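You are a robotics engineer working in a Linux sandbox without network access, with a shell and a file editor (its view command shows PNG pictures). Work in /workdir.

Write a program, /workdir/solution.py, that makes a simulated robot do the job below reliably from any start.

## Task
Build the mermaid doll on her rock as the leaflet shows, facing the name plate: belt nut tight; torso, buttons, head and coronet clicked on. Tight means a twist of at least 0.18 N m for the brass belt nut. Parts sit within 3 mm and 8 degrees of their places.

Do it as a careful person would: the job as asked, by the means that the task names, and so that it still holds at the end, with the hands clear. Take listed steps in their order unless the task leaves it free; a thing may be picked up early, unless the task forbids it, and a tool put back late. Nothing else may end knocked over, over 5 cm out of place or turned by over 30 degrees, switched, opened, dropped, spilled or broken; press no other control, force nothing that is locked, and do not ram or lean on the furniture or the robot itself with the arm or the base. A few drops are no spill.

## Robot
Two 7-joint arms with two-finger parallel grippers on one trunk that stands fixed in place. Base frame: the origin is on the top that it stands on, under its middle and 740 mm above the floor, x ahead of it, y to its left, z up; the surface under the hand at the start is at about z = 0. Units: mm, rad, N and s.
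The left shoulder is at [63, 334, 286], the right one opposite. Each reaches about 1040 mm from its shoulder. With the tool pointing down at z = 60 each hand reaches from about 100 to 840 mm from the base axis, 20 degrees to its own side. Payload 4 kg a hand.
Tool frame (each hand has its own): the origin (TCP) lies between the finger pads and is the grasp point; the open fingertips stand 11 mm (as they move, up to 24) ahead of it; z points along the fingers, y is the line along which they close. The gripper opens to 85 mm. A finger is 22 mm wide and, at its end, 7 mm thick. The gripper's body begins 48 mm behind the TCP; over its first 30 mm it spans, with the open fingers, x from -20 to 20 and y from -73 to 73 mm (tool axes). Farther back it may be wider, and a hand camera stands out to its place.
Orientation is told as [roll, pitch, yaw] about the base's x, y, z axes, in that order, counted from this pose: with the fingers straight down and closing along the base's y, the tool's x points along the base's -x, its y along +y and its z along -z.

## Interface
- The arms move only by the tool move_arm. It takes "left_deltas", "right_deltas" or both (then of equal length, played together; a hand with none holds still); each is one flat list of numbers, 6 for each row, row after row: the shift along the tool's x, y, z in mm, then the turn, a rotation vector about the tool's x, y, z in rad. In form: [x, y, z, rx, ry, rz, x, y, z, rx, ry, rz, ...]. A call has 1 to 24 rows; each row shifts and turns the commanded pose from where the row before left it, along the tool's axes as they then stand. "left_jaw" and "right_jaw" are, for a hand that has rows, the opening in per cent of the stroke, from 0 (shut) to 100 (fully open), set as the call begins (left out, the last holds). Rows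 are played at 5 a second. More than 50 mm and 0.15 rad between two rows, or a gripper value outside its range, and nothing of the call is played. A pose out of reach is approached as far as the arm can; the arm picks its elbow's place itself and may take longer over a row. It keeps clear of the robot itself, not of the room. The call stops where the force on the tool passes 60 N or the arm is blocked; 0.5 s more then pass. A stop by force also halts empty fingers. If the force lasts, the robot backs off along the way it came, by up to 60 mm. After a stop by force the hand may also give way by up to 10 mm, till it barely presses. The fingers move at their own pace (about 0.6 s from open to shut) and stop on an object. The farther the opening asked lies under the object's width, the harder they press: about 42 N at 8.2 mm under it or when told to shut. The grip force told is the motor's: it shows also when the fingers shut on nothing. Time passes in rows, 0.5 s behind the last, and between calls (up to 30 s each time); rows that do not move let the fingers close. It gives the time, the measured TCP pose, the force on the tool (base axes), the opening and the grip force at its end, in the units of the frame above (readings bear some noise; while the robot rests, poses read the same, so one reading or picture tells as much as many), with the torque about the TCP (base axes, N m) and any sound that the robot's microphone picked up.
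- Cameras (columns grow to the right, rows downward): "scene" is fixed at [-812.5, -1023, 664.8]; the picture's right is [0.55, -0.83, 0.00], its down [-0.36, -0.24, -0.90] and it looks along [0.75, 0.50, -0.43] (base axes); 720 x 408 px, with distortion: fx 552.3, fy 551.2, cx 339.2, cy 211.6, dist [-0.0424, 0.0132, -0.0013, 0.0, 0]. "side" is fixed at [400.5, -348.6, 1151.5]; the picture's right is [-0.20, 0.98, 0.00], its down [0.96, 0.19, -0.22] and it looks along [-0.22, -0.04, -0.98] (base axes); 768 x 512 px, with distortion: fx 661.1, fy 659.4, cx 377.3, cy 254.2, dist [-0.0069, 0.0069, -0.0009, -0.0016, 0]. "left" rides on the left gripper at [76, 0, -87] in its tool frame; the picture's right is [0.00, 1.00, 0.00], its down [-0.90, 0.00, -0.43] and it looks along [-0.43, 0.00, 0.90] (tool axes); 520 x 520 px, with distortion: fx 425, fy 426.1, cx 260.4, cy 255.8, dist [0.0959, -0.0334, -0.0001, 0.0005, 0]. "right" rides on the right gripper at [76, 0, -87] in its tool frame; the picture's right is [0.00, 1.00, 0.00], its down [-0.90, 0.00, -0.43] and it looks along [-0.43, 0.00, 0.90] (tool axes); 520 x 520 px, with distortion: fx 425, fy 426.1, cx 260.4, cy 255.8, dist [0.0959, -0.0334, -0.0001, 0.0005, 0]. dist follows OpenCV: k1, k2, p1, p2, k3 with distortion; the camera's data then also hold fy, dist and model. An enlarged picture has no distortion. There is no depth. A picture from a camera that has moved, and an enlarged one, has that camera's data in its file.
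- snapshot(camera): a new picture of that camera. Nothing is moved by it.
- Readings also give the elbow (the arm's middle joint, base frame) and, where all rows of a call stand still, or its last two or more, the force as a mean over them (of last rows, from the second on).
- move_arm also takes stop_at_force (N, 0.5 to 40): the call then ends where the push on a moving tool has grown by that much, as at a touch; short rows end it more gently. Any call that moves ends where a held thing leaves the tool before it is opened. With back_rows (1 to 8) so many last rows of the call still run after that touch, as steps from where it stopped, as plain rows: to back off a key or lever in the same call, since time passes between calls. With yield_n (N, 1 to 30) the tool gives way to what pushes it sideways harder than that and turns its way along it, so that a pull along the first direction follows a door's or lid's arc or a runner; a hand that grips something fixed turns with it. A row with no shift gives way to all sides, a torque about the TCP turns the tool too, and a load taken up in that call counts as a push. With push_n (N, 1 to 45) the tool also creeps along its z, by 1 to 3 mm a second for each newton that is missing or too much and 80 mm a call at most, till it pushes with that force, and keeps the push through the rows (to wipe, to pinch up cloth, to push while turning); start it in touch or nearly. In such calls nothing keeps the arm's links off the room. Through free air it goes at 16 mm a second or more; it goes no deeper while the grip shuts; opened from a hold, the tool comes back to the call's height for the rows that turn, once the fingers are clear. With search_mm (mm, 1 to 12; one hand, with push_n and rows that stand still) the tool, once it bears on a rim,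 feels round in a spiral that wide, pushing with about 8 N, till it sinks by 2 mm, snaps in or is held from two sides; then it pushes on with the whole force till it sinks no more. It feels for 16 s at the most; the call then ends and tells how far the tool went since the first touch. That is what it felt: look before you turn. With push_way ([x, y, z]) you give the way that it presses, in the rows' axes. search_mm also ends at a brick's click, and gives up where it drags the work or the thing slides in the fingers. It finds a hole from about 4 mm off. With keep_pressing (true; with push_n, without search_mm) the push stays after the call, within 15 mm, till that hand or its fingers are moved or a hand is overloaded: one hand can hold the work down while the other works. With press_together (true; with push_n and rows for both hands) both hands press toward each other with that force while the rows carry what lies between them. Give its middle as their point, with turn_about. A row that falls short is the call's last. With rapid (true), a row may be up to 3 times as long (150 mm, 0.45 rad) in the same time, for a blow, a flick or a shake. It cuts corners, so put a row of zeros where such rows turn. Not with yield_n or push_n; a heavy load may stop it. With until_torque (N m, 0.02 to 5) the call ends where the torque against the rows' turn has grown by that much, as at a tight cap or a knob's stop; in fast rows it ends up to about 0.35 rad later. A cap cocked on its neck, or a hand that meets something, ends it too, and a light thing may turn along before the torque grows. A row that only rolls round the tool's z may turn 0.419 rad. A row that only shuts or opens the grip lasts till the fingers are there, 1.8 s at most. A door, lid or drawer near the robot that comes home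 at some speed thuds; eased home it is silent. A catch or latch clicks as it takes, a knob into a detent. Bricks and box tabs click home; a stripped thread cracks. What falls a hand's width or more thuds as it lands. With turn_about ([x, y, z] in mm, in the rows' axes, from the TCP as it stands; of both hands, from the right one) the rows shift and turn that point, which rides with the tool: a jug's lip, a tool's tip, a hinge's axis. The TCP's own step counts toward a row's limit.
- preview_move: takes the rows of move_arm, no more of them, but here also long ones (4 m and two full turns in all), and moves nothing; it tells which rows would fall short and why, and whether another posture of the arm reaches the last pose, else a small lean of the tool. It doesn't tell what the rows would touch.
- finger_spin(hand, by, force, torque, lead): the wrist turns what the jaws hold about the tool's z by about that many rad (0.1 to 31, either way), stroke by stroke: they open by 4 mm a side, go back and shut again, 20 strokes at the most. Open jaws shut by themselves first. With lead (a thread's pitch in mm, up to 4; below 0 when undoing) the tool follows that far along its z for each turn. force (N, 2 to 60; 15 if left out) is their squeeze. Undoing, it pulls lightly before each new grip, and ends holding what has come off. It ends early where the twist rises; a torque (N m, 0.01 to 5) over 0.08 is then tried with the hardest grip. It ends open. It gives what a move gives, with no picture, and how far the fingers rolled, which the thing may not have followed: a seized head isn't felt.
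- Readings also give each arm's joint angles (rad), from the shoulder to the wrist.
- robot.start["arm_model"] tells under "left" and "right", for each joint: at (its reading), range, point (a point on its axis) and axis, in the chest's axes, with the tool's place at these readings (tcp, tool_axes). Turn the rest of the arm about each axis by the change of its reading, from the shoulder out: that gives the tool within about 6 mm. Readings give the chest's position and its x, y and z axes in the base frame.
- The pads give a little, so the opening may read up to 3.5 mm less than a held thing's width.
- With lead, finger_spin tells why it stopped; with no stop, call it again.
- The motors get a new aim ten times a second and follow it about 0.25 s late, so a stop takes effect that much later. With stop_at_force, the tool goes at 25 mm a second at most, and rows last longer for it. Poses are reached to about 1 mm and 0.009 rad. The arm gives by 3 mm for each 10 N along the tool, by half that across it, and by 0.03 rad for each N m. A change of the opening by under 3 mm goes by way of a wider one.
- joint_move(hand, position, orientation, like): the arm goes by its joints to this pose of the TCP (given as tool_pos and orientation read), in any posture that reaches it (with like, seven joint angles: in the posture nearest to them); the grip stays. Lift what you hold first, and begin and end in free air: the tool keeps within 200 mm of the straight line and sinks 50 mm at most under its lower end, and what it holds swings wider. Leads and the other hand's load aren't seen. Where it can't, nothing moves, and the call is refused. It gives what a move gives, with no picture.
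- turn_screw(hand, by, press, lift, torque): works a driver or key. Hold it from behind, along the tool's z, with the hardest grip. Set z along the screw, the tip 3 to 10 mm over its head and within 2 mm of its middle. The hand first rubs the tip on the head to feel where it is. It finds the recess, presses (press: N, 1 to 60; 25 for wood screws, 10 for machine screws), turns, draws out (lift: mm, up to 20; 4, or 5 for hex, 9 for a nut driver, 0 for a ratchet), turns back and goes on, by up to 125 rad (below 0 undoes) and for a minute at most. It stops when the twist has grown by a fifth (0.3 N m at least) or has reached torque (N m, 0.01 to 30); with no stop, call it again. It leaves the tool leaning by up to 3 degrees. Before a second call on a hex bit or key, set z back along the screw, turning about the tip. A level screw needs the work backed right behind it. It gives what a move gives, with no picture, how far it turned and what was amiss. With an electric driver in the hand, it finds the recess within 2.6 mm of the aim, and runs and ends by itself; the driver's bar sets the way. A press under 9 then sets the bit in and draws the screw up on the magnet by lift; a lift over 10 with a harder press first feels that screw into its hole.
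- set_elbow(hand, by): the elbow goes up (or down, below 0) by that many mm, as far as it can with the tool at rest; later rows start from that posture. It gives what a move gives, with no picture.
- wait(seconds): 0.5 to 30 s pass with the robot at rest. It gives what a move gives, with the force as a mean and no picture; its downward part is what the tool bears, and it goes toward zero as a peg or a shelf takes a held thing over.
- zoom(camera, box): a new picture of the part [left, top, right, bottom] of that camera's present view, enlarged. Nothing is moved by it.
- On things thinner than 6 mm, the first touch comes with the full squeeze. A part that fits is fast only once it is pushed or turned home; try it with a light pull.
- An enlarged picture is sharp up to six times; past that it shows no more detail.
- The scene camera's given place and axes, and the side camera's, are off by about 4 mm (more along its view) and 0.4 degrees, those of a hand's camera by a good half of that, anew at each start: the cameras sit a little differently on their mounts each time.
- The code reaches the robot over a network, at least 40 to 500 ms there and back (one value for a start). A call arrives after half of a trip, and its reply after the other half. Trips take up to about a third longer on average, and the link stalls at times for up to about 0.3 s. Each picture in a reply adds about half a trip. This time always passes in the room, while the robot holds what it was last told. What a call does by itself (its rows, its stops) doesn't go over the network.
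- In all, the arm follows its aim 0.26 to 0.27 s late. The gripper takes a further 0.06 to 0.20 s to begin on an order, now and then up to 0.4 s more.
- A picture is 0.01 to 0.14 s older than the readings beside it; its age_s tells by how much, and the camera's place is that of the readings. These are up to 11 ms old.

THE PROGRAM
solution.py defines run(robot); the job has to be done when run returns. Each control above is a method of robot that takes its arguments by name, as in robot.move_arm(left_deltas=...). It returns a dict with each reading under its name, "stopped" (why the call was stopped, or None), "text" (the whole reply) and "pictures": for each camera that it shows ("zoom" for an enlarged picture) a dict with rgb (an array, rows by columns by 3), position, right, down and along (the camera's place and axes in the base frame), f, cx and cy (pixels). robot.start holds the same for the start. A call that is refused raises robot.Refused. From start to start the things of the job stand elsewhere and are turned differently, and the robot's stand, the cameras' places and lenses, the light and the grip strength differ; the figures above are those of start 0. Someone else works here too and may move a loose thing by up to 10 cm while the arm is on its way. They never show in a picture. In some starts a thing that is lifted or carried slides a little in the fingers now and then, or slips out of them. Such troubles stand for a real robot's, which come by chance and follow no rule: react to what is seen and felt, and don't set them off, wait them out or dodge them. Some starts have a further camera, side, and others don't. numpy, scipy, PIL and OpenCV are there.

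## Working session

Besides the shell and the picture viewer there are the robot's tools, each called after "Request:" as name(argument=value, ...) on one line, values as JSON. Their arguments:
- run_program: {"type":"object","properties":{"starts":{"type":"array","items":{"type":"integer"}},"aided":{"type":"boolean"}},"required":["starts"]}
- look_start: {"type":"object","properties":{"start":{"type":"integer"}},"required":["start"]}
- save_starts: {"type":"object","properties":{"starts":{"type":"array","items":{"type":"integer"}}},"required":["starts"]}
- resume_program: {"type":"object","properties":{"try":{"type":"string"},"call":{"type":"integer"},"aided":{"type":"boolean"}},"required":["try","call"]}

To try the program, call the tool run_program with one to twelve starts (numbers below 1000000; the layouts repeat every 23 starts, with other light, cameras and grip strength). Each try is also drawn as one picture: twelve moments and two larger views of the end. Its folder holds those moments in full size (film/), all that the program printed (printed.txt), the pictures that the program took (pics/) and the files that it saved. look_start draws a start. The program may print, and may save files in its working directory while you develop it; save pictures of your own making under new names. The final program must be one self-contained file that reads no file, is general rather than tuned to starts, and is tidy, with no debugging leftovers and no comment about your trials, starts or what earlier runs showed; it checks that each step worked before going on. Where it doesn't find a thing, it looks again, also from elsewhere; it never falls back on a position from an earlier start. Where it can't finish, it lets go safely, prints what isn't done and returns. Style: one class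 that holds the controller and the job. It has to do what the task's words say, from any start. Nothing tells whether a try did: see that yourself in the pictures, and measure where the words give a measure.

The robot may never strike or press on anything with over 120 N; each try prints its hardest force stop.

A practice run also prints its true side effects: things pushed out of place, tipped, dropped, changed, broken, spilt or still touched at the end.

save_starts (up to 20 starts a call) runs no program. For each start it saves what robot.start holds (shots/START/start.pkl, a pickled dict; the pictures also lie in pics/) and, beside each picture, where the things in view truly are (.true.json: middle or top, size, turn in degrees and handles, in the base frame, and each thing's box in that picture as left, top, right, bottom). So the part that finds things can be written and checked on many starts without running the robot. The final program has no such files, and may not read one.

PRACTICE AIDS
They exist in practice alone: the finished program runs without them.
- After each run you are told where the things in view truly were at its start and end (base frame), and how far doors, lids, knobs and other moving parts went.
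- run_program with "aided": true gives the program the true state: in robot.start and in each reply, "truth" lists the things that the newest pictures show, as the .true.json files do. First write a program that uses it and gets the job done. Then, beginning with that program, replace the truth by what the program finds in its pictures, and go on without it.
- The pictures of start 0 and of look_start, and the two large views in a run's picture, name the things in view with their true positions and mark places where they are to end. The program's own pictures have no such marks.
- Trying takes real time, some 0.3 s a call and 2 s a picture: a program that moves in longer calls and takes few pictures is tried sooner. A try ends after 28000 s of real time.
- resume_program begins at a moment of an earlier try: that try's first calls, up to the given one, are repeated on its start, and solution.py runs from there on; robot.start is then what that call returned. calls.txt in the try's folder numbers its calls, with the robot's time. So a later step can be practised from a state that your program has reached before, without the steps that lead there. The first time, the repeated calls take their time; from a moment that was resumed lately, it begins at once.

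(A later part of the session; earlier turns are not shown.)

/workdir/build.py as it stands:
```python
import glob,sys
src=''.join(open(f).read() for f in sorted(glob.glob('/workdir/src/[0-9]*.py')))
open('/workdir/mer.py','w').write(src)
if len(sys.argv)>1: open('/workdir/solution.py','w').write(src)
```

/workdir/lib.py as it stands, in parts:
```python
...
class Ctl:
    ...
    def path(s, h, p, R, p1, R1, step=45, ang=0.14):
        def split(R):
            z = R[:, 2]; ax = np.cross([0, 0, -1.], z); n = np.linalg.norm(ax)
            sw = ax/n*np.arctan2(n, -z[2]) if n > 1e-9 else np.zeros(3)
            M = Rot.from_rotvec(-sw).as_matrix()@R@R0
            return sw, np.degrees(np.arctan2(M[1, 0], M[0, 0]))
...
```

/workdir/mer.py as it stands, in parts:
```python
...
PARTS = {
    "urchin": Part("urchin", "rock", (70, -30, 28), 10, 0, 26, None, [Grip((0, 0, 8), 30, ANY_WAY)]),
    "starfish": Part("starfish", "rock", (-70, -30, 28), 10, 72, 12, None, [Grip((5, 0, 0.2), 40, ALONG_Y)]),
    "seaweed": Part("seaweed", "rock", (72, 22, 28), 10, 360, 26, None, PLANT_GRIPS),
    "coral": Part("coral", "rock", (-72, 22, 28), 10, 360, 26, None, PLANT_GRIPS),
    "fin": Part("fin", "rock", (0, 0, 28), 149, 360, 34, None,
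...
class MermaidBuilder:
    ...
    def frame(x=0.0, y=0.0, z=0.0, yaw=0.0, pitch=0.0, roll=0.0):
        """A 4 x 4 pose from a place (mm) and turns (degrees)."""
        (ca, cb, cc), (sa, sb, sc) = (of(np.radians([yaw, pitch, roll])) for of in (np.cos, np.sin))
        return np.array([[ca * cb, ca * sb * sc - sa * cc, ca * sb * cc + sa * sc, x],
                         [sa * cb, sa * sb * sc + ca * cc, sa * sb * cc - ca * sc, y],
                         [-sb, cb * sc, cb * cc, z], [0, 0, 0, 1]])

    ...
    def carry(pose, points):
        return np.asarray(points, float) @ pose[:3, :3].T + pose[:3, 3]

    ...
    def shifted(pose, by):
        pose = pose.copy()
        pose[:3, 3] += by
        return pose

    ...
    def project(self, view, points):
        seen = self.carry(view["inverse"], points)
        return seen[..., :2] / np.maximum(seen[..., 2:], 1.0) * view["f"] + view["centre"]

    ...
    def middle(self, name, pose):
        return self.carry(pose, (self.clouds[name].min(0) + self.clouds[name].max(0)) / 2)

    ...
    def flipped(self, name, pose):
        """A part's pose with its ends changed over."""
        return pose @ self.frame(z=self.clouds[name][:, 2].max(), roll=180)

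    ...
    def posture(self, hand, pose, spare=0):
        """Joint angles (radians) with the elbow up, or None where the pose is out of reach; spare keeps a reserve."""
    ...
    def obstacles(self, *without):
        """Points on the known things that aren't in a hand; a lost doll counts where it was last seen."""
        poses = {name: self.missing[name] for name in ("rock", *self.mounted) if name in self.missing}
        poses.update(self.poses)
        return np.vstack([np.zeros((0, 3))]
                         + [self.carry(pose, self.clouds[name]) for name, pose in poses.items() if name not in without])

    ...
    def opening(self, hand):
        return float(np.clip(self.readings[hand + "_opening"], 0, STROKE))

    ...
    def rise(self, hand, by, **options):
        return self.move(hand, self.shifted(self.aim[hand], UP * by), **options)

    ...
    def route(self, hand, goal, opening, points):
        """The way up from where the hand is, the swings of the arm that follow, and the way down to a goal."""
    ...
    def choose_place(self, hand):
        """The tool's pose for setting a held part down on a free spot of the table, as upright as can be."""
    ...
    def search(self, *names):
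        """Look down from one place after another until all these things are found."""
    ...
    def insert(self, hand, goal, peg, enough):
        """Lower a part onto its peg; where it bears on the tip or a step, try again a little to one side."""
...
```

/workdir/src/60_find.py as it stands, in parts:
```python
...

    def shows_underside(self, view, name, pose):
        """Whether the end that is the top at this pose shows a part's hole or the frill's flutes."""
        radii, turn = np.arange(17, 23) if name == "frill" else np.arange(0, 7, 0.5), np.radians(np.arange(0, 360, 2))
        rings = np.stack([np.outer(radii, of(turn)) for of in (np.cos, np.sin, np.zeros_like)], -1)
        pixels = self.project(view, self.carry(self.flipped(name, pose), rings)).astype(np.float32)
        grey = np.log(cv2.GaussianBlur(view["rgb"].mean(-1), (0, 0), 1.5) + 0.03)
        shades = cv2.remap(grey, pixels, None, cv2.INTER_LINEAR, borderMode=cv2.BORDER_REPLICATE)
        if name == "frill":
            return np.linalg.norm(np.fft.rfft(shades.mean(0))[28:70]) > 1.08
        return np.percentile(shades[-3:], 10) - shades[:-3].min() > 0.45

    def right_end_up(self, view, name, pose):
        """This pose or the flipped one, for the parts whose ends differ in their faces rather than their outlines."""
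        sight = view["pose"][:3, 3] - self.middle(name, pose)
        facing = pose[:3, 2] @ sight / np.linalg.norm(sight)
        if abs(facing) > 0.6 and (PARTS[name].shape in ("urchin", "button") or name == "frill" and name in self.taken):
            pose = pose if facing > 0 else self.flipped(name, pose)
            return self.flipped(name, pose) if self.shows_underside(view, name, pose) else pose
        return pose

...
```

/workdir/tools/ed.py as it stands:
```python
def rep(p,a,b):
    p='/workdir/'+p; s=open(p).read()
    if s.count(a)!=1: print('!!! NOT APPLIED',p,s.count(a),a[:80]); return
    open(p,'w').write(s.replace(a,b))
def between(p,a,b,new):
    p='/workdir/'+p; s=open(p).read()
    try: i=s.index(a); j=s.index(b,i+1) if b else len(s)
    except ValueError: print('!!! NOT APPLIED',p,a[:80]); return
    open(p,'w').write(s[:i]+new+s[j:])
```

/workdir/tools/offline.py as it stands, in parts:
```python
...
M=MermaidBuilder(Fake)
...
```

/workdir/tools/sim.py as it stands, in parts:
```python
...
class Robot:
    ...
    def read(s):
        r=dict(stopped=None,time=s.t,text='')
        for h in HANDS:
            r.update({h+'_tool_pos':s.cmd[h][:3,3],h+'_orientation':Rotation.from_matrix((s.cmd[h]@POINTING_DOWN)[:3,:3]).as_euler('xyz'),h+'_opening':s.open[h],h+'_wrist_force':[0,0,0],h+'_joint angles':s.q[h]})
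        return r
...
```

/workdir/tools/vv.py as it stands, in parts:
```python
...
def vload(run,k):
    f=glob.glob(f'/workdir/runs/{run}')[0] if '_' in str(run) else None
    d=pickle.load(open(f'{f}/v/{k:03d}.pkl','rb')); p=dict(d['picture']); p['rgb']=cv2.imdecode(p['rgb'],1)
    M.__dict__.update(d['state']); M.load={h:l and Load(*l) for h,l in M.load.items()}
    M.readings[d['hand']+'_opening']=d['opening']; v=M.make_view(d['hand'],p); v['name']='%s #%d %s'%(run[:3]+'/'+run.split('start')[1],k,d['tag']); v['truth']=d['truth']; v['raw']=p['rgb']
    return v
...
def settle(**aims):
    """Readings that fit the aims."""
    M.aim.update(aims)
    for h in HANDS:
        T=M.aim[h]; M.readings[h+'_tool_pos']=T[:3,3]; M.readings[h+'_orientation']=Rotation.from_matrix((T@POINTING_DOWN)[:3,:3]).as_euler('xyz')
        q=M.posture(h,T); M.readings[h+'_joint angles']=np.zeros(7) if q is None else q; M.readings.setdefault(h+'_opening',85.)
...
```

```bash
cd /workdir; grep -H "LYING.* fin " runs/0[23]*/log.txt | sed -E 's/runs.//; s/.log.txt:\[[0-9]+ [0-9]+s\] +LYING//; s/\[[ 0-9.]+\] cpu [0-9]+//' | cut -c1-130; cd tools; python3 vv.py 4 400 030_start16 n 139-140 148-149 157-158 166-167 030_start5 108-109 030_start8 149-150
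```

```text
026_start6 #93-97 fin [182.1 158.6  18.3] lean 154  [([182.0, 158.0, 19.0], -105.0, [82.0, 83.0, 12.0])]
026_start8 #156-160 fin [ 223.1 -292.1    5.7] lean 178  [([223.0, -292.0, 6.0], 164.0, [82.0, 83.0, 12.0])]
026_start8 #165-169 fin [ -48.9 -859.7    4.4] lean 179  [([-49.0, -859.0, 6.0], -79.0, [82.0, 83.0, 12.0])]
029_start16 #178-182 fin [245.9 229.2   5.8] lean 174  [([246.0, 229.0, 7.0], -97.0, [82.0, 83.0, 12.0])]
029_start16 #188-192 fin [ 341.2 -264.6    6. ] lean 180  [([341.0, -265.0, 6.0], 33.0, [82.0, 83.0, 12.0])]
029_start16 #196-200 fin [ 340.6 -258.7    6. ] lean 0  [([341.0, -258.0, 6.0], 38.0, [82.0, 83.0, 12.0])]
029_start19 #28-32 fin [241.9 262.8   6. ] lean 0  [([242.0, 262.0, 6.0], -90.0, [82.0, 83.0, 12.0])]
029_start8 #102-106 fin [ 194.3 -240.7    6. ] lean 0  [([194.0, -240.0, 6.0], -135.0, [82.0, 83.0, 12.0])]
030_start16 #136-140 fin [226.2 273.4   6. ] lean 180  [([226.0, 273.0, 6.0], -90.0, [82.0, 83.0, 12.0])]
030_start16 #145-149 fin [ 331.3 -335.2    6. ] lean 180  [([331.0, -335.0, 6.0], 150.0, [82.0, 83.0, 12.0])]
030_start16 #154-158 fin [169.4 253.9   6. ] lean 180  [([169.0, 254.0, 6.0], -112.0, [82.0, 83.0, 12.0])]
030_start16 #163-167 fin [ 337.4 -328.3    6. ] lean 180  [([337.0, -328.0, 6.0], 165.0, [82.0, 83.0, 12.0])]
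030_start2 #35-39 fin [ 214.6 -265.5    6. ] lean 0  [([215.0, -266.0, 6.0], -109.0, [82.0, 83.0, 12.0])]
030_start5 #105-109 fin [183.9 190.4   6. ] lean 0  [([183.0, 191.0, 6.0], -100.0, [82.0, 83.0, 12.0])]
030_start7 #102-106 fin [168.9 231.2   6. ] lean 0  [([168.0, 231.0, 6.0], -96.0, [82.0, 83.0, 12.0])]
030_start8 #132-136 fin [ 197.5 -334.    17.8] lean 155  [([197.0, -333.0, 18.0], -136.0, [82.0, 83.0, 12.0])]
030_start8 #146-150 fin [ 197.3 -332.9   18.4] lean 24  [([197.0, -333.0, 18.0], -136.0, [82.0, 83.0, 12.0])]
030_start8 #151-155 fin [ 197.2 -332.8   18.2] lean 24  [([197.0, -333.0, 18.0], -136.0, [82.0, 83.0, 12.0])]
```

View /tmp/g.png

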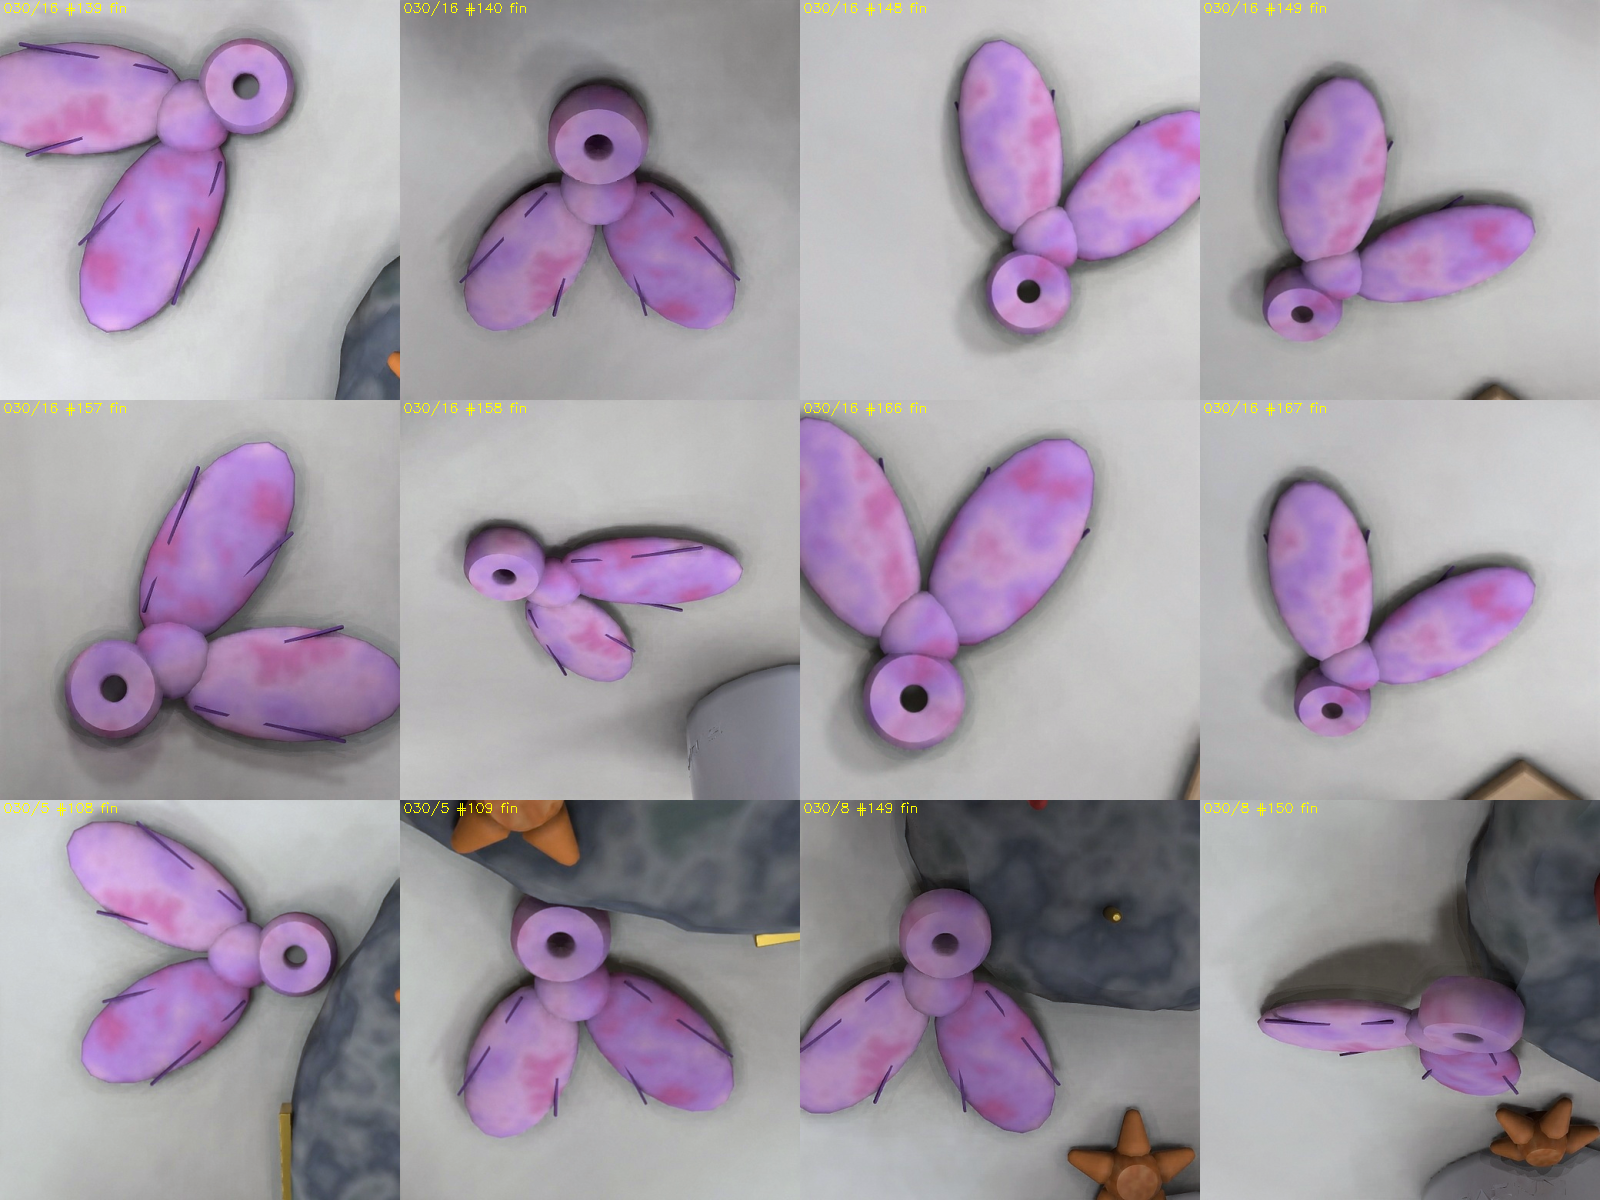

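```bash
cd /workdir; awk '/== starfish/{f=1} /== fin/{f=0} f' runs/030_start5/log.txt | grep "INSPECT\|TURN"; awk '/== fin/{f=1} f' runs/030_start5/log.txt | awk '/SLIDE fin True/{f=1} f' | head -60 | cut -c1-170
```

```text
[312 673s]  INSPECT #99 starfish 0.88 height 0.5 lean 0.0 turn 0.5 xy [-0.7  0.4]
[315 676s]  INSPECT #101 urchin 0.87 height 1.0 lean 0.0 turn 0.0 xy [-0.2 -0.5]
[635 1212s]  INSPECT #201 starfish 0.87 height 0.1 lean 0.0 turn -0.1 xy [-0.4 -0.1]
[644 1222s]  INSPECT #206 urchin 0.86 height 0.5 lean 0.0 turn 0.0 xy [ 0.4 -0.2]
[671 1266s]  INSPECT #216 blue tail section 0.10 height -11.1 lean 0.0 turn 0.0 xy [-0.1 -0.2]
[366 795s]  SLIDE fin True
[366 795s]  grasp fin right cost 21 tilt -26 w 26 lean 0
[368 798s]  examine #113 r fin 0.54 [164.5 203.   -0. ] -99 d [ 0.3 -0.  -0.  -0.  -0.  -0.2]
[370 802s]  examine #114 r fin 0.55 [164.2 203.   -0. ] -100 d [-0.1 -0.3 -0.  -0.  -0.  -0.1]
[372 805s]  jaws -59: w 25.5 grip 28 dz -0.8 [ 1.   0.6 -0.6]
[373 805s]  load #115 0.56/0.57 [ 0.4 -0.  -0.1  0.3 -0.2  0.1] w 25.5 to seat 
[377 812s]  doll #116 0.78 [ 1.4 -0.5  0.   0.  -0.  -0.3]
[378 812s]  peg #117 [78.4  0. ] [0. 0. 0. 0. 0. 0.]
[380 815s]  load #118 0.07/0.15 [-0.1 -0.1  3.3 -0.  -0.8  0.5] w 25.5 to seat [ -1.1   0.4 159.5]
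[382 817s]  load #119 0.14/0.15 [ 0.   0.  -0.   0.  -0.1 -0.1] w 25.5 to seat [  0.2   0.  152.3]
[383 819s]    ['lower'] move_arm stopped in row 6 (right hand): FORCE  F [-0.7  0.7  1.1] w 25.5 z 208.9
[383 819s]  lower left 132.0 of 129 F [-0.7  0.7  1.1]
[385 821s]  load #120 0.15/0.15 [-0.   0.  -0.   0.  -0.1 -0. ] w 25.5 to seat [  0.3  -0.4 153.9]
[386 823s]    ['lower'] move_arm stopped in row 7 (right hand): FORCE  F [-1.2 -0.5  0.4] w 25.5 z 208.7
[386 823s]  lower left 131.7 of 129 F [-1.2 -0.5  0.4]
[388 825s]  load #121 0.14/0.15 [ 0.  -0.  -0.  -0.  -0.   0.2] w 25.5 to seat [ -0.9  -1.2 153.9]
[389 827s]    ['lower'] move_arm stopped in row 8 (right hand): FORCE  F [0.  0.6 1.1] w 25.5 z 209.4
[389 827s]  lower left 132.5 of 129 F [0.  0.6 1.1]
[391 828s]  load #122 0.15/0.15 [-0.  0. -0.  0. -0. -0.] w 25.5 to seat [  0.1  -1.9 155.1]
[392 831s]    ['lower'] move_arm stopped in row 8 (right hand): FORCE  F [-0.2 -0.1  0.6] w 25.5 z 209.3
[392 831s]  lower left 132.4 of 129 F [-0.2 -0.1  0.6]
[394 832s]  load #123 0.14/0.15 [-0.  0.  0.  0. -0. -0.] w 25.5 to seat [  0.6  -3.5 155. ]
[395 835s]    ['lower'] move_arm stopped in row 9 (right hand): FORCE  F [ 0.2 -0.8  0.8] w 25.5 z 209.0
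[395 835s]  lower left 132.0 of 129 F [ 0.2 -0.8  0.8]
[397 836s]  load #124 0.14/0.15 [ 0.   0.  -0.  -0.  -0.   0.1] w 25.5 to seat [ -1.5  -3.7 154.4]
[398 839s]    ['lower'] move_arm stopped in row 7 (right hand): FORCE  F [-0.2  1.6  0.6] w 25.5 z 209.6
[398 839s]  lower left 132.7 of 129 F [-0.2  1.6  0.6]
[400 840s]  load #125 0.14/0.15 [ 0. -0. -0. -0. -0.  0.] w 25.5 to seat [ -0.2  -4.5 155.2]
[401 843s]    ['lower'] move_arm stopped in row 9 (right hand): FORCE  F [-0.8  0.6  1.1] w 25.5 z 209.4
[401 843s]  lower left 132.5 of 129 F [-0.8  0.6  1.1]
[403 844s]  load #126 0.15/0.15 [ 0.  -0.   0.   0.   0.  -0.1] w 25.5 to seat [ -1.1  -5.2 155.8]
[404 847s]    ['lower'] move_arm stopped in row 9 (right hand): FORCE  F [-0.3 -0.3 -0.8] w 25.5 z 210.1
[404 847s]  lower left 133.2 of 129 F [-0.3 -0.3 -0.8]
[406 849s]  load #127 0.15/0.15 [ 0.   0.   0.   0.  -0.  -0.3] w 25.5 to seat [ -1.5  -7.8 155.7]
[407 851s]    ['lower'] move_arm stopped in row 8 (right hand): FORCE  F [-0.6 -0.2  1.4] w 25.5 z 209.4
[407 851s]  lower left 132.5 of 129 F [-0.6 -0.2  1.4]
[409 853s]  load #128 0.14/0.14 [-0.  -0.   0.  -0.  -0.   0.3] w 25.5 to seat [ -1.7  -7.8 154.7]
[410 855s]    ['lower'] move_arm stopped in row 7 (right hand): FORCE  F [-0.2 -0.8  1.3] w 25.5 z 209.2
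[410 855s]  lower left 132.3 of 129 F [-0.2 -0.8  1.3]
[412 856s]  load #129 0.15/0.15 [-0.   0.   0.   0.1  0.  -0.3] w 25.5 to seat [ -1.7  -7.9 154.8]
[413 860s]    ['lower'] move_arm stopped in row 10 (right hand): FORCE  F [ 0.4 -0.2  1. ] w 25.5 z 208.6
[413 860s]  lower left 131.6 of 129 F [ 0.4 -0.2  1. ]
[415 861s]  load #130 0.14/0.14 [-0.  -0.   0.   0.   0.   0.1] w 25.5 to seat [ -2.   -9.9 154. ]
[416 864s]    ['lower'] move_arm stopped in row 9 (right hand): FORCE  F [-0.8 -1.1  0.4] w 25.5 z 206.2
[416 864s]  lower left 129.2 of 129 F [-0.8 -1.1  0.4]
[418 865s]  load #131 0.14/0.14 [ 0.   0.   0.   0.   0.  -0.1] w 25.5 to seat [ -1.9  -9.5 151.9]
[419 868s]    ['lower'] move_arm stopped in row 13 (right hand): FORCE  F [-0.6 -3.5  0.6] w 25.5 z 198.8
[419 868s]  lower left 121.8 of 129 F [-0.6 -3.5  0.6]
[421 870s]  load #132 0.14/0.15 [-0.  -0.  -0.   0.  -0.   0.2] w 25.5 to seat [ -1.4 -13.7 143.7]
[422 872s]    ['lower'] move_arm stopped in row 7 (right hand): FORCE  F [-0.7 -3.4  1.4] w 25.5 z 198.4
[422 872s]  lower left 121.4 of 129 F [-0.7 -3.4  1.4]
[424 874s]  load #133 0.14/0.15 [-0. -0. -0.  0. -0.  0.] w 25.5 to seat [ -1.9 -13.7 143.5]
[425 876s]    ['lower'] move_arm stopped in row 7 (right hand): FORCE  F [-0.2 -4.2  1.5] w 25.5 z 198.5
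[425 876s]  lower left 121.5 of 129 F [-0.2 -4.2  1.5]
[427 878s]  load #134 0.14/0.15 [-0.  -0.   0.   0.  -0.   0.1] w 25.5 to seat [ -2.6 -14.  142.7]
[428 880s]    ['lower'] move_arm stopped in row 9 (right hand): FORCE  F [ 0.5 -0.6  0.6] w 25.5 z 197.7
[428 880s]  lower left 120.7 of 129 F [ 0.5 -0.6  0.6]
[430 882s]  load #135 0.14/0.15 [ 0.  -0.   0.  -0.   0.   0.1] w 25.5 to seat [ -1.  -14.7 143. ]
[431 884s]    ['lower'] move_arm stopped in row 7 (right hand): FORCE  F [ 0.4 -0.6  0.5] w 25.5 z 198.1
[431 884s]  lower left 121.1 of 129 F [ 0.4 -0.6  0.5]
```

```bash
cd /workdir/tools; python3 vv.py 3 520 030_start5 o 114 115 116 117 118 125
```

```text
(no output)
```

View /tmp/g.png

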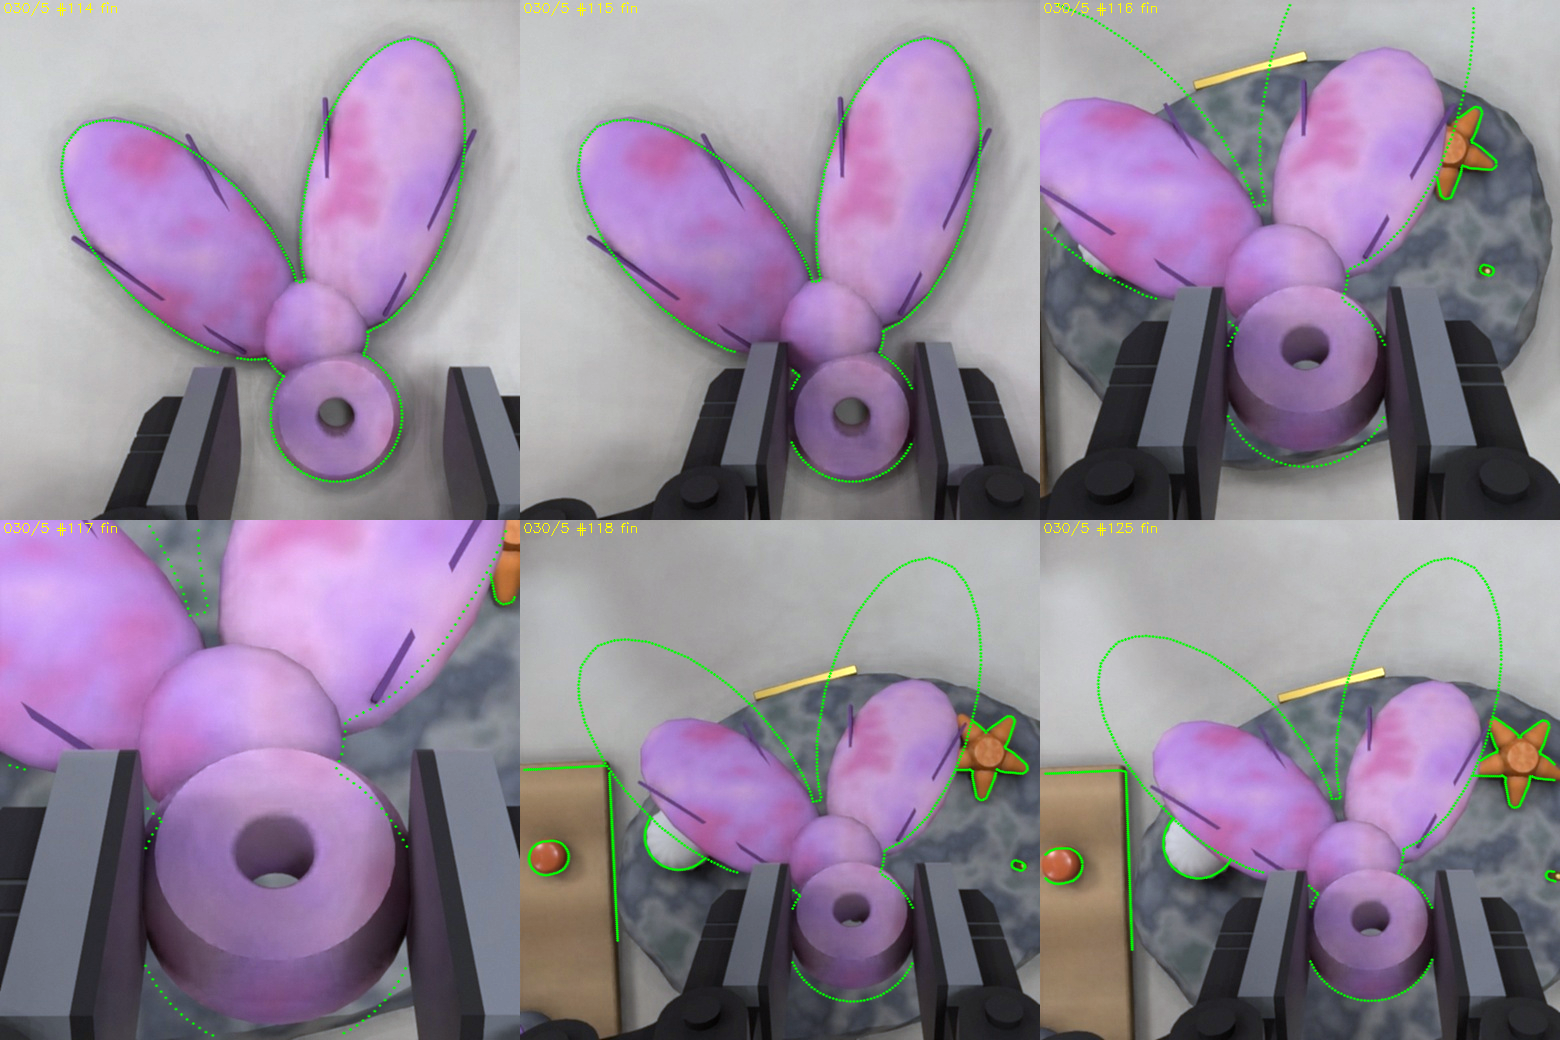

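```bash
cd /workdir; cat > /tmp/ld.py <<'E'
import glob,re,collections
import numpy as np
rows=[]
for f in sorted(glob.glob('/workdir/runs/0[23][06789]*/log.txt')):
    run=f.split('/')[-2]; first=None; name=None; told=False
    if run<'026': continue
    for l in open(f):
        m=re.search(r' grasp ([a-z ]+) (left|right) cost',l)
        if m: name=m[1]; first=None; told=False
        m=re.search(r' load #(\d+) ([\d.]+)/([\d.]+) \[(.*?)\]',l)
        if m:
            sc=max(float(m[2]),float(m[3])); e=np.array(m[4].split(),float)
            if first is None: first=sc; n=0; continue
            n+=1
            rows.append((run,int(m[1]),name,first,sc,n,e))
if __name__=='__main__':
    by=collections.defaultdict(list)
    for r in rows:
        if r[5]==1: by[r[2]].append((r[3],r[4]))
    for k,v in by.items(): v=np.array(v); print(k[:10],len(v),'first',np.percentile(v[:,0],[5,50]).round(2),'then',np.percentile(v[:,1],[0,10,50]).round(2))
    print([(r[0][1:3]+'/'+r[0][9:],r[1],r[2][:6],r[3],r[4]) for r in rows if r[5]==1 and r[4]<0.6*r[3]])
    print([(r[0][1:3]+'/'+r[0][9:],r[1],r[2][:6],r[4],r[6][[0,2,4]].tolist()) for r in rows if r[5]==1 and (np.abs(r[6][:3]).max()>1.5 or abs(r[6][4])>3)])
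E
python3 /tmp/ld.py
```

```text
torso 46 first [0.62 0.69] then [0.43 0.57 0.66]
right arm 46 first [0.44 0.7 ] then [0.34 0.46 0.66]
left arm 35 first [0.58 0.73] then [0.3  0.46 0.68]
right butt 56 first [0.43 0.49] then [0.35 0.41 0.52]
left butto 41 first [0.36 0.49] then [0.32 0.39 0.46]
necklace 34 first [0.71 0.78] then [0.45 0.55 0.6 ]
head 37 first [0.32 0.54] then [0.01 0.45 0.49]
wig 34 first [0.52 0.84] then [0.49 0.65 0.86]
coronet 46 first [0.57 0.75] then [0.51 0.58 0.72]
starfish 43 first [0.63 0.77] then [0.   0.84 0.86]
nut 27 first [0.78 0.83] then [0.68 0.79 0.8 ]
seaweed 34 first [0.64 0.72] then [0.49 0.53 0.68]
coral 37 first [0.72 0.79] then [0.74 0.77 0.8 ]
urchin 42 first [0.4  0.52] then [0.22 0.33 0.62]
fin 38 first [0.47 0.58] then [0.15 0.61 0.65]
purple tai 32 first [0.72 0.8 ] then [0.75 0.76 0.81]
blue tail  30 first [0.73 0.81] then [0.8  0.82 0.86]
teal tail  28 first [0.67 0.8 ] then [0.69 0.82 0.85]
green tail 28 first [0.63 0.79] then [0.77 0.8  0.85]
frill 26 first [0.68 0.72] then [0.51 0.74 0.77]
[('26/10', 30, 'starfi', 0.84, 0.0), ('26/2', 52, 'left a', 0.78, 0.39), ('26/2', 97, 'neckla', 0.82, 0.45), ('26/8', 109, 'urchin', 0.48, 0.23), ('26/8', 117, 'urchin', 0.6, 0.32), ('27/241', 173, 'left b', 0.56, 0.33), ('28/467', 180, 'left b', 0.58, 0.32), ('28/475', 153, 'left a', 0.7, 0.3), ('29/0', 72, 'left a', 0.66, 0.39), ('29/8', 44, 'urchin', 0.49, 0.27), ('30/5', 118, 'fin', 0.57, 0.15), ('30/8', 53, 'urchin', 0.6, 0.22)]
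[('26/2', 120, 'wig', 0.79, [0.1, -1.1, -3.4]), ('26/9', 82, 'teal t', 0.72, [-1.7, -0.0, 0.6]), ('27/230', 53, 'starfi', 0.79, [2.3, -2.4, -0.7]), ('27/239', 33, 'urchin', 0.66, [0.2, 0.6, -4.8]), ('27/239', 42, 'urchin', 0.51, [1.5, -1.1, -4.0]), ('27/244', 78, 'purple', 0.75, [1.3, -1.6, 1.7]), ('27/244', 111, 'green ', 0.83, [0.3, -6.5, 1.9]), ('27/251', 51, 'seawee', 0.51, [-0.2, -1.9, 0.5]), ('27/251', 123, 'nut', 0.79, [-0.2, 2.7, -0.6]), ('28/464', 118, 'green ', 0.84, [0.2, -5.6, 1.0]), ('28/464', 156, 'right ', 0.67, [0.4, -1.2, 4.2]), ('28/475', 77, 'purple', 0.8, [1.2, -2.9, 3.3]), ('28/475', 153, 'left a', 0.3, [-0.0, 1.8, 3.0]), ('29/14', 98, 'right ', 0.64, [1.9, -3.5, -1.0]), ('29/3', 163, 'left b', 0.44, [-1.7, -0.7, 0.5]), ('30/16', 38, 'urchin', 0.67, [1.9, -3.2, -10.1]), ('30/3', 192, 'neckla', 0.51, [1.4, 2.0, 10.8]), ('30/5', 38, 'urchin', 0.66, [2.1, -1.9, -3.7]), ('30/5', 49, 'urchin', 0.73, [0.4, 0.7, -4.9]), ('30/5', 118, 'fin', 0.15, [-0.1, 3.3, -0.8]), ('30/8', 42, 'urchin', 0.41, [0.5, -1.8, -6.6]), ('30/9', 97, 'right ', 0.75, [1.6, -2.3, -1.1])]
```

```bash
cd /workdir; ls runs/030_start3 | head -30 | tr '\n' ' '; grep -i -h "refus" runs/03*/calls.txt runs/029*/calls.txt | cut -c1-330 | head -8; grep -c "finds no way" runs/02[789]*/log.txt runs/030*/log.txt | grep -v ":0" | tr '\n' ' '; grep -h "out of reach" runs/02[789]*/log.txt runs/030*/log.txt | grep -o "(row [0-9]*: [^)]*)" | sed 's/row [0-9]*: //' | sort | uniq -c; awk '/== wig/{f=1} f' runs/030_start3/log.txt | awk '/cost 29/{f=1} f' | head -14 | cut -c1-200; grep -n joint_move runs/030_start3/calls.txt | awk -F: '$1>170 && $1<215' | cut -c1-220
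```

```text
__pycache__ calls.txt film film.png log.txt mer_used.py pics printed.txt solution.py state_head_96.pkl state_left_arm_216.pkl state_left_arm_232.pkl state_left_arm_263.pkl state_left_button_306.pkl state_left_button_322.pkl state_left_button_411.pkl state_left_button_418.pkl state_left_button_425.pkl state_left_button_433.pkl state_necklace_447.pkl state_necklace_464.pkl state_necklace_568.pkl state_torso_50.pkl state_torso_66.pkl state_wig_126.pkl state_wig_140.pkl state_wig_170.pkl state_wig_186.pkl state_wig_208.pkl state_wig_209.pkl runs/027_start239/log.txt:14 runs/029_start16/log.txt:1 runs/029_start21/log.txt:1 runs/029_start5/log.txt:20 runs/030_start10/log.txt:2 runs/030_start20/log.txt:2 runs/030_start21/log.txt:8 runs/030_start3/log.txt:6       1 (joint 4 at its end (1 is at the shoulder)
      1 (the arm would meet the other arm; short by 18.0 mm and 0.0 rad)
      2 (the arm would meet the other arm; short by 4.0 mm and 0.0 rad)
      2 (the arm would meet the other arm; short by 4.0 mm and 0.017 rad)
      4 (the arm would meet the other arm; short by 5.0 mm and 0.0 rad)
      2 (the arm would meet the other arm; short by 5.0 mm and 0.017 rad)
      2 (the arm would meet the other arm; short by 6.0 mm and 0.0 rad)
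      1 (the arm would meet the other arm; short by 6.0 mm and 0.105 rad)
      1 (the arm would meet the robot's body; short by 16.0 mm and 0.122 rad)
      1 (the arm would meet the robot's body; short by 27.0 mm and 0.0 rad)
      2 (the arm would meet the robot's body; short by 36.0 mm and 0.0 rad)
      1 (the arm would meet the robot's body; short by 37.0 mm and 0.0 rad)
      6 (the arm would meet the robot's body; short by 38.0 mm and 0.0 rad)
      4 (the arm would meet the robot's body; short by 39.0 mm and 0.0 rad)
[194 414s]  grasp wig left cost 29 tilt -15 w 51 lean 105
[196 420s]  jaws 63: w 63.4 grip 0 dz 1.7 [-0.1 -0.3  0.1]
[199 430s]  examine #76 l wig 0.58 [ 111.8 -126.8   29.9] 87 d [-1.8  0.6  1.5 -5.3 -1.1  1.1]
[201 434s]  examine #77 l wig 0.50 [ 110.8 -127.2   30. ] 86 d [-0.4  1.   0.1 -1.6 -2.1 -1.2]
[203 437s]  jaws -34: w 50.3 grip 28 dz 0.0 [ 0.6 -0.4  0.4]
[204 437s]  load #78 0.46/0.49 [ 0.4 -1.6 -0.1 -0.4 -0.1  0.8] w 50.3 to seat 
[206 443s]  SET_DOWN wig
[207 443s]  load #79 0.48/0.50 [ 0.1 -0.2 -0.  -0.  -0.1  0.2] w 50.3 to seat [-169.1 -227.1 -139.4]
[208 446s] Setback: the left arm finds no way there.
[208 446s] == wig real 553 cpu 78
[208 446s]  SET_DOWN wig
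[209 446s]  load #80 0.48/0.51 [ 0.1 -0.2 -0.  -0.  -0.   0.2] w 50.3 to seat [-167.3 -224.6  113.3]
[209 446s] Setback: the left arm finds no way there.
[209 446s] == wig real 555 cpu 78
197:197 427.5 s joint_move
```

```bash
cd /workdir; for r in 027_start239 029_start16 029_start5 030_start10 030_start20; do echo == $r; grep -B4 -m1 "finds no way" runs/$r/log.txt | cut -c1-150; done; grep -rh -i "refus" runs/0[012]*/log.txt runs/0[012]*/printed.txt 2>/dev/null | cut -c1-300 | sort | uniq -c | sort -rn | head -8; cat > /tmp/q.py <<'E'
import sys; sys.path.insert(0,'/workdir/tools')
from vv import *
np.set_printoptions(precision=2,suppress=True,linewidth=200)
for run,k in (('030_start3',79),('030_start3',81),('030_start3',85)):
    v=vload(run,k); settle(); h=v['side']; M.slipped=False
    tool=M.choose_place(h); goal=M.shifted(tool,UP*45); rise,sw,fall=M.route(h,goal,M.opening(h),M.obstacles())
    print(run,k,h,'from',rise[-1][:3,3],M.posture(h,rise[-1]))
    for p in sw: print('   ',p[:3,3],M.posture(h,p))
E
python3 /tmp/q.py
```

```text
== 027_start239
[117 306s]  load #41 0.63/0.62 [-0.5 -0.   0.   0.2  0.2 -2.7] w 29.4 to seat 
[119 310s]  SET_DOWN urchin
[120 310s]  load #42 0.43/0.51 [ 1.5  0.2 -1.1  0.1 -4.  -0.1] w 29.4 to seat [-235.6 -216.7   65. ]
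[121 315s]    ['travel'] move_arm  {'left hand out of reach, approached as far as the arm can': "row 2 (row 2: the arm would meet the robot's body; sh
[121 315s] Setback: the left arm finds no way there.
== 029_start16
[597 1388s]  jaws -55: w 30.0 grip 40 dz 0.6 [-0.7 -0.2  0.5]
[598 1388s]  load #185 0.67/0.67 [ 0.8 -1.  -0.5 -0.2 -0.6  0.6] w 30.0 to seat 
[600 1393s]  SET_DOWN fin
[601 1393s]  load #186 0.71/0.71 [ 0.1  0.  -0.  -0.1 -0.1 -0.1] w 30.0 to seat [ -7.7 124.8  61. ]
[602 1396s] Setback: the right arm finds no way there.
== 029_start5
[91 197s]  jaws -55: w 29.6 grip 28 dz 0.2 [ 0.7  0.8 -0.6]
[92 197s]  load #37 0.61/0.61 [-0.   0.2  0.1  0.   1.7  1.3] w 29.6 to seat 
[94 202s]  SET_DOWN urchin
[95 202s]  load #38 0.60/0.63 [ 0.7 -0.  -0.  -0.  -0.5 -0.1] w 29.6 to seat [293.7 383.8  64. ]
[96 205s] Setback: the right arm finds no way there.
== 030_start10
[425 954s]  jaws -35: w 49.4 grip 34 dz 0.1 [-0.4  0.6  0.2]
[426 954s]  load #127 0.70/0.72 [-0.1 -0.2 -0.4 -0.3  0.8 -0.6] w 49.4 to seat 
[428 960s]  SET_DOWN teal tail section
[429 960s]  load #128 0.66/0.69 [ 0.  -0.  -0.1 -0.   0.2  0.1] w 49.4 to seat [ 33.6 126.4  17.2]
[430 963s] Setback: the right arm finds no way there.
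== 030_start20
[415 961s]  jaws -74: w 10.3 grip 32 dz 1.1 [-0.5  0.2  0.3]
[416 961s]  load #174 0.50/0.49 [ 0.8  0.2  0.6 -1.7  3.   2. ] w 10.3 to seat 
[418 967s]  SET_DOWN left arm
[419 967s]  load #175 0.41/0.44 [ 0.2  0.1  0.  -0.1  0.1 -0.6] w 10.0 to seat [-124.7 -211.5  -87.5]
[420 971s] Setback: the right arm finds no way there.
      1 ['Refused', 'start']
      1 Refused: -19.59927963724408 is not a number from 0 to 520
030_start3 79 left from [ 103.52 -119.45  400.18] [ 1.4   0.53 -0.    0.88 -0.12  1.96  2.68]
    [ 282.21 -255.14  400.18] [ 0.92  0.74 -0.    0.66 -0.62  1.69 -1.71]
030_start3 81 left from [ 105.4 -115.1  401.9] [ 1.39  0.52 -0.    0.9  -0.12  1.96  2.68]
    [ 339.51 -283.71  400.22] [ 0.9   0.73 -0.    0.67 -0.57  1.5  -1.97]
030_start3 85 left from [ 105.4 -115.1  401.9] [ 1.39  0.52 -0.    0.9  -0.12  1.96  2.68]
    [278.64 283.12 400.15] [ 0.21 -0.22 -0.    1.75 -0.    1.61  0.49]
```

```bash
cd /workdir; cp -r src src_ctx12; cd tools; python3 - <<'E'
from ed import rep
# A: fin ribs
rep('src/60_find.py','''    def shows_underside(self, view, name, pose):
        """Whether the end that is the top at this pose shows a part's hole or the frill's flutes."""
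        radii, turn = np.arange(17, 23) if name == "frill" else np.arange(0, 7, 0.5), np.radians(np.arange(0, 360, 2))
        rings = np.stack([np.outer(radii, of(turn)) for of in (np.cos, np.sin, np.zeros_like)], -1)
        pixels = self.project(view, self.carry(self.flipped(name, pose), rings)).astype(np.float32)
        grey = np.log(cv2.GaussianBlur(view["rgb"].mean(-1), (0, 0), 1.5) + 0.03)
        shades = cv2.remap(grey, pixels, None, cv2.INTER_LINEAR, borderMode=cv2.BORDER_REPLICATE)
''','''    def shades(self, view, points):
        """The logarithm of the brightness at a grid of points."""
        grey = np.log(cv2.GaussianBlur(view["rgb"].mean(-1), (0, 0), 1.5) + 0.03)
        pixels = self.project(view, points).astype(np.float32)
        return cv2.remap(grey, pixels, None, cv2.INTER_LINEAR, borderMode=cv2.BORDER_REPLICATE)

    def rib_area(self, view, pose):
        """How many square mm of thin dark lines are seen on the fin's lobes."""
        along, across = np.mgrid[-32:32:0.25, -17:17:0.25]
        inside, area = np.hypot(along / 30.5, across / 15.1) < 0.85, 0
        for side in (1, -1):
            lobe = pose @ self.frame(21 * side, -41.9, 7, -60 * side)
            shades = self.shades(view, self.carry(lobe, np.stack([along, across, 0 * along], -1)))
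            area += (cv2.morphologyEx(shades, cv2.MORPH_BLACKHAT, np.ones((9, 9)))[inside] > 0.15).sum() / 16
        return area

    def shows_underside(self, view, name, pose):
        """Whether the end that is the top at this pose shows a part's hole, the frill's flutes or a ribless fin."""
        if name == "fin":
            return self.rib_area(view, pose) < 8
        radii, turn = np.arange(17, 23) if name == "frill" else np.arange(0, 7, 0.5), np.radians(np.arange(0, 360, 2))
        rings = np.stack([np.outer(radii, of(turn)) for of in (np.cos, np.sin, np.zeros_like)], -1)
        shades = self.shades(view, self.carry(self.flipped(name, pose), rings))
''')
rep('src/60_find.py','''        if abs(facing) > 0.6 and (PARTS[name].shape in ("urchin", "button") or name == "frill" and name in self.taken):
''','''        telling = ("urchin", "button", "frill", "fin") if name in self.taken else ("urchin", "button")
        if abs(facing) > 0.6 and PARTS[name].shape in telling:
''')
E
cd ..; python3 build.py; cat > /tmp/rib.py <<'E'
import sys; sys.path.insert(0,'/workdir/tools')
from vv import *
import re
for f in sorted(glob.glob('/workdir/runs/0[23][069]*/log.txt')):
    run=f.split('/')[-2]
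    if run<'026': continue
    txt=open(f).read()
    for m in re.finditer(r'LYING #(\d+)-(\d+) fin \[.*?lean (\d+)',txt):
        a,b=int(m[1]),int(m[2]); nxt=[int(k) for k in re.findall(r'examine #(\d+) . fin',txt[m.end():].split('LYING')[0])][:2]
        try: vload(run,b+1)
        except Exception: continue
        P=M.poses.get('fin')
        if P is None: continue
        out=[]
        for k in list(range(a+1,b+1))+nxt:
            v=vload(run,k); s=v['pose'][:3,3]-M.middle('fin',P); fc=P[:3,2]@s/np.linalg.norm(s); Q=P if fc>0 else M.flipped('fin',P)
            out.append('%.0f(%.1f)'%(M.rib_area(v,Q),abs(fc)))
        print(run,a,'said',m[3],*out,flush=True)
E
python3 /tmp/rib.py
```

```text
026_start8 156 said 178 0(1.0) 0(1.0) 0(1.0) 0(0.8) 0(0.5) 20(0.2)
026_start8 165 said 179 0(1.0) 0(1.0) 0(1.0) 0(1.0) 0(0.5) 3(0.2)
029_start16 178 said 174 6(1.0) 1(1.0) 7(1.0) 40(0.7) 33(1.0) 42(0.9)
029_start16 188 said 180 45(1.0) 37(1.0) 19(1.0) 41(0.8) 0(0.7) 46(0.4)
029_start16 196 said 0 48(1.0) 47(1.0) 49(1.0) 33(0.8) 32(0.8) 21(0.6)
029_start19 28 said 0 37(1.0) 38(1.0) 36(1.0) 42(0.8) 47(0.6) 91(0.4)
029_start8 102 said 0 43(1.0) 43(1.0) 44(1.0) 43(0.8) 48(0.6) 189(0.4)
030_start16 136 said 180 0(1.0) 0(1.0) 0(1.0) 0(0.8) 0(0.5) 16(0.2)
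030_start16 145 said 180 0(1.0) 0(1.0) 0(1.0) 0(0.8) 0(0.5) 25(0.2)
030_start16 154 said 180 0(1.0) 0(1.0) 0(1.0) 0(0.7) 0(0.6) 18(0.3)
030_start16 163 said 180 0(1.0) 0(1.0) 0(1.0) 0(0.8) 0(0.5) 43(0.2)
030_start2 35 said 0 42(1.0) 40(1.0) 42(1.0) 44(0.8) 47(0.6) 183(0.4)
030_start5 105 said 0 37(1.0) 38(1.0) 37(1.0) 40(0.8) 44(0.9) 100(0.7)
030_start7 102 said 0 40(1.0) 41(1.0) 42(1.0) 49(0.6) 104(1.0) 145(0.9)
030_start8 132 said 155 23(0.7) 21(0.7) 4(0.7) 30(0.3)
030_start8 151 said 24 45(0.8) 48(0.8) 48(0.8) 54(0.3) 46(0.8) 44(0.7)
```

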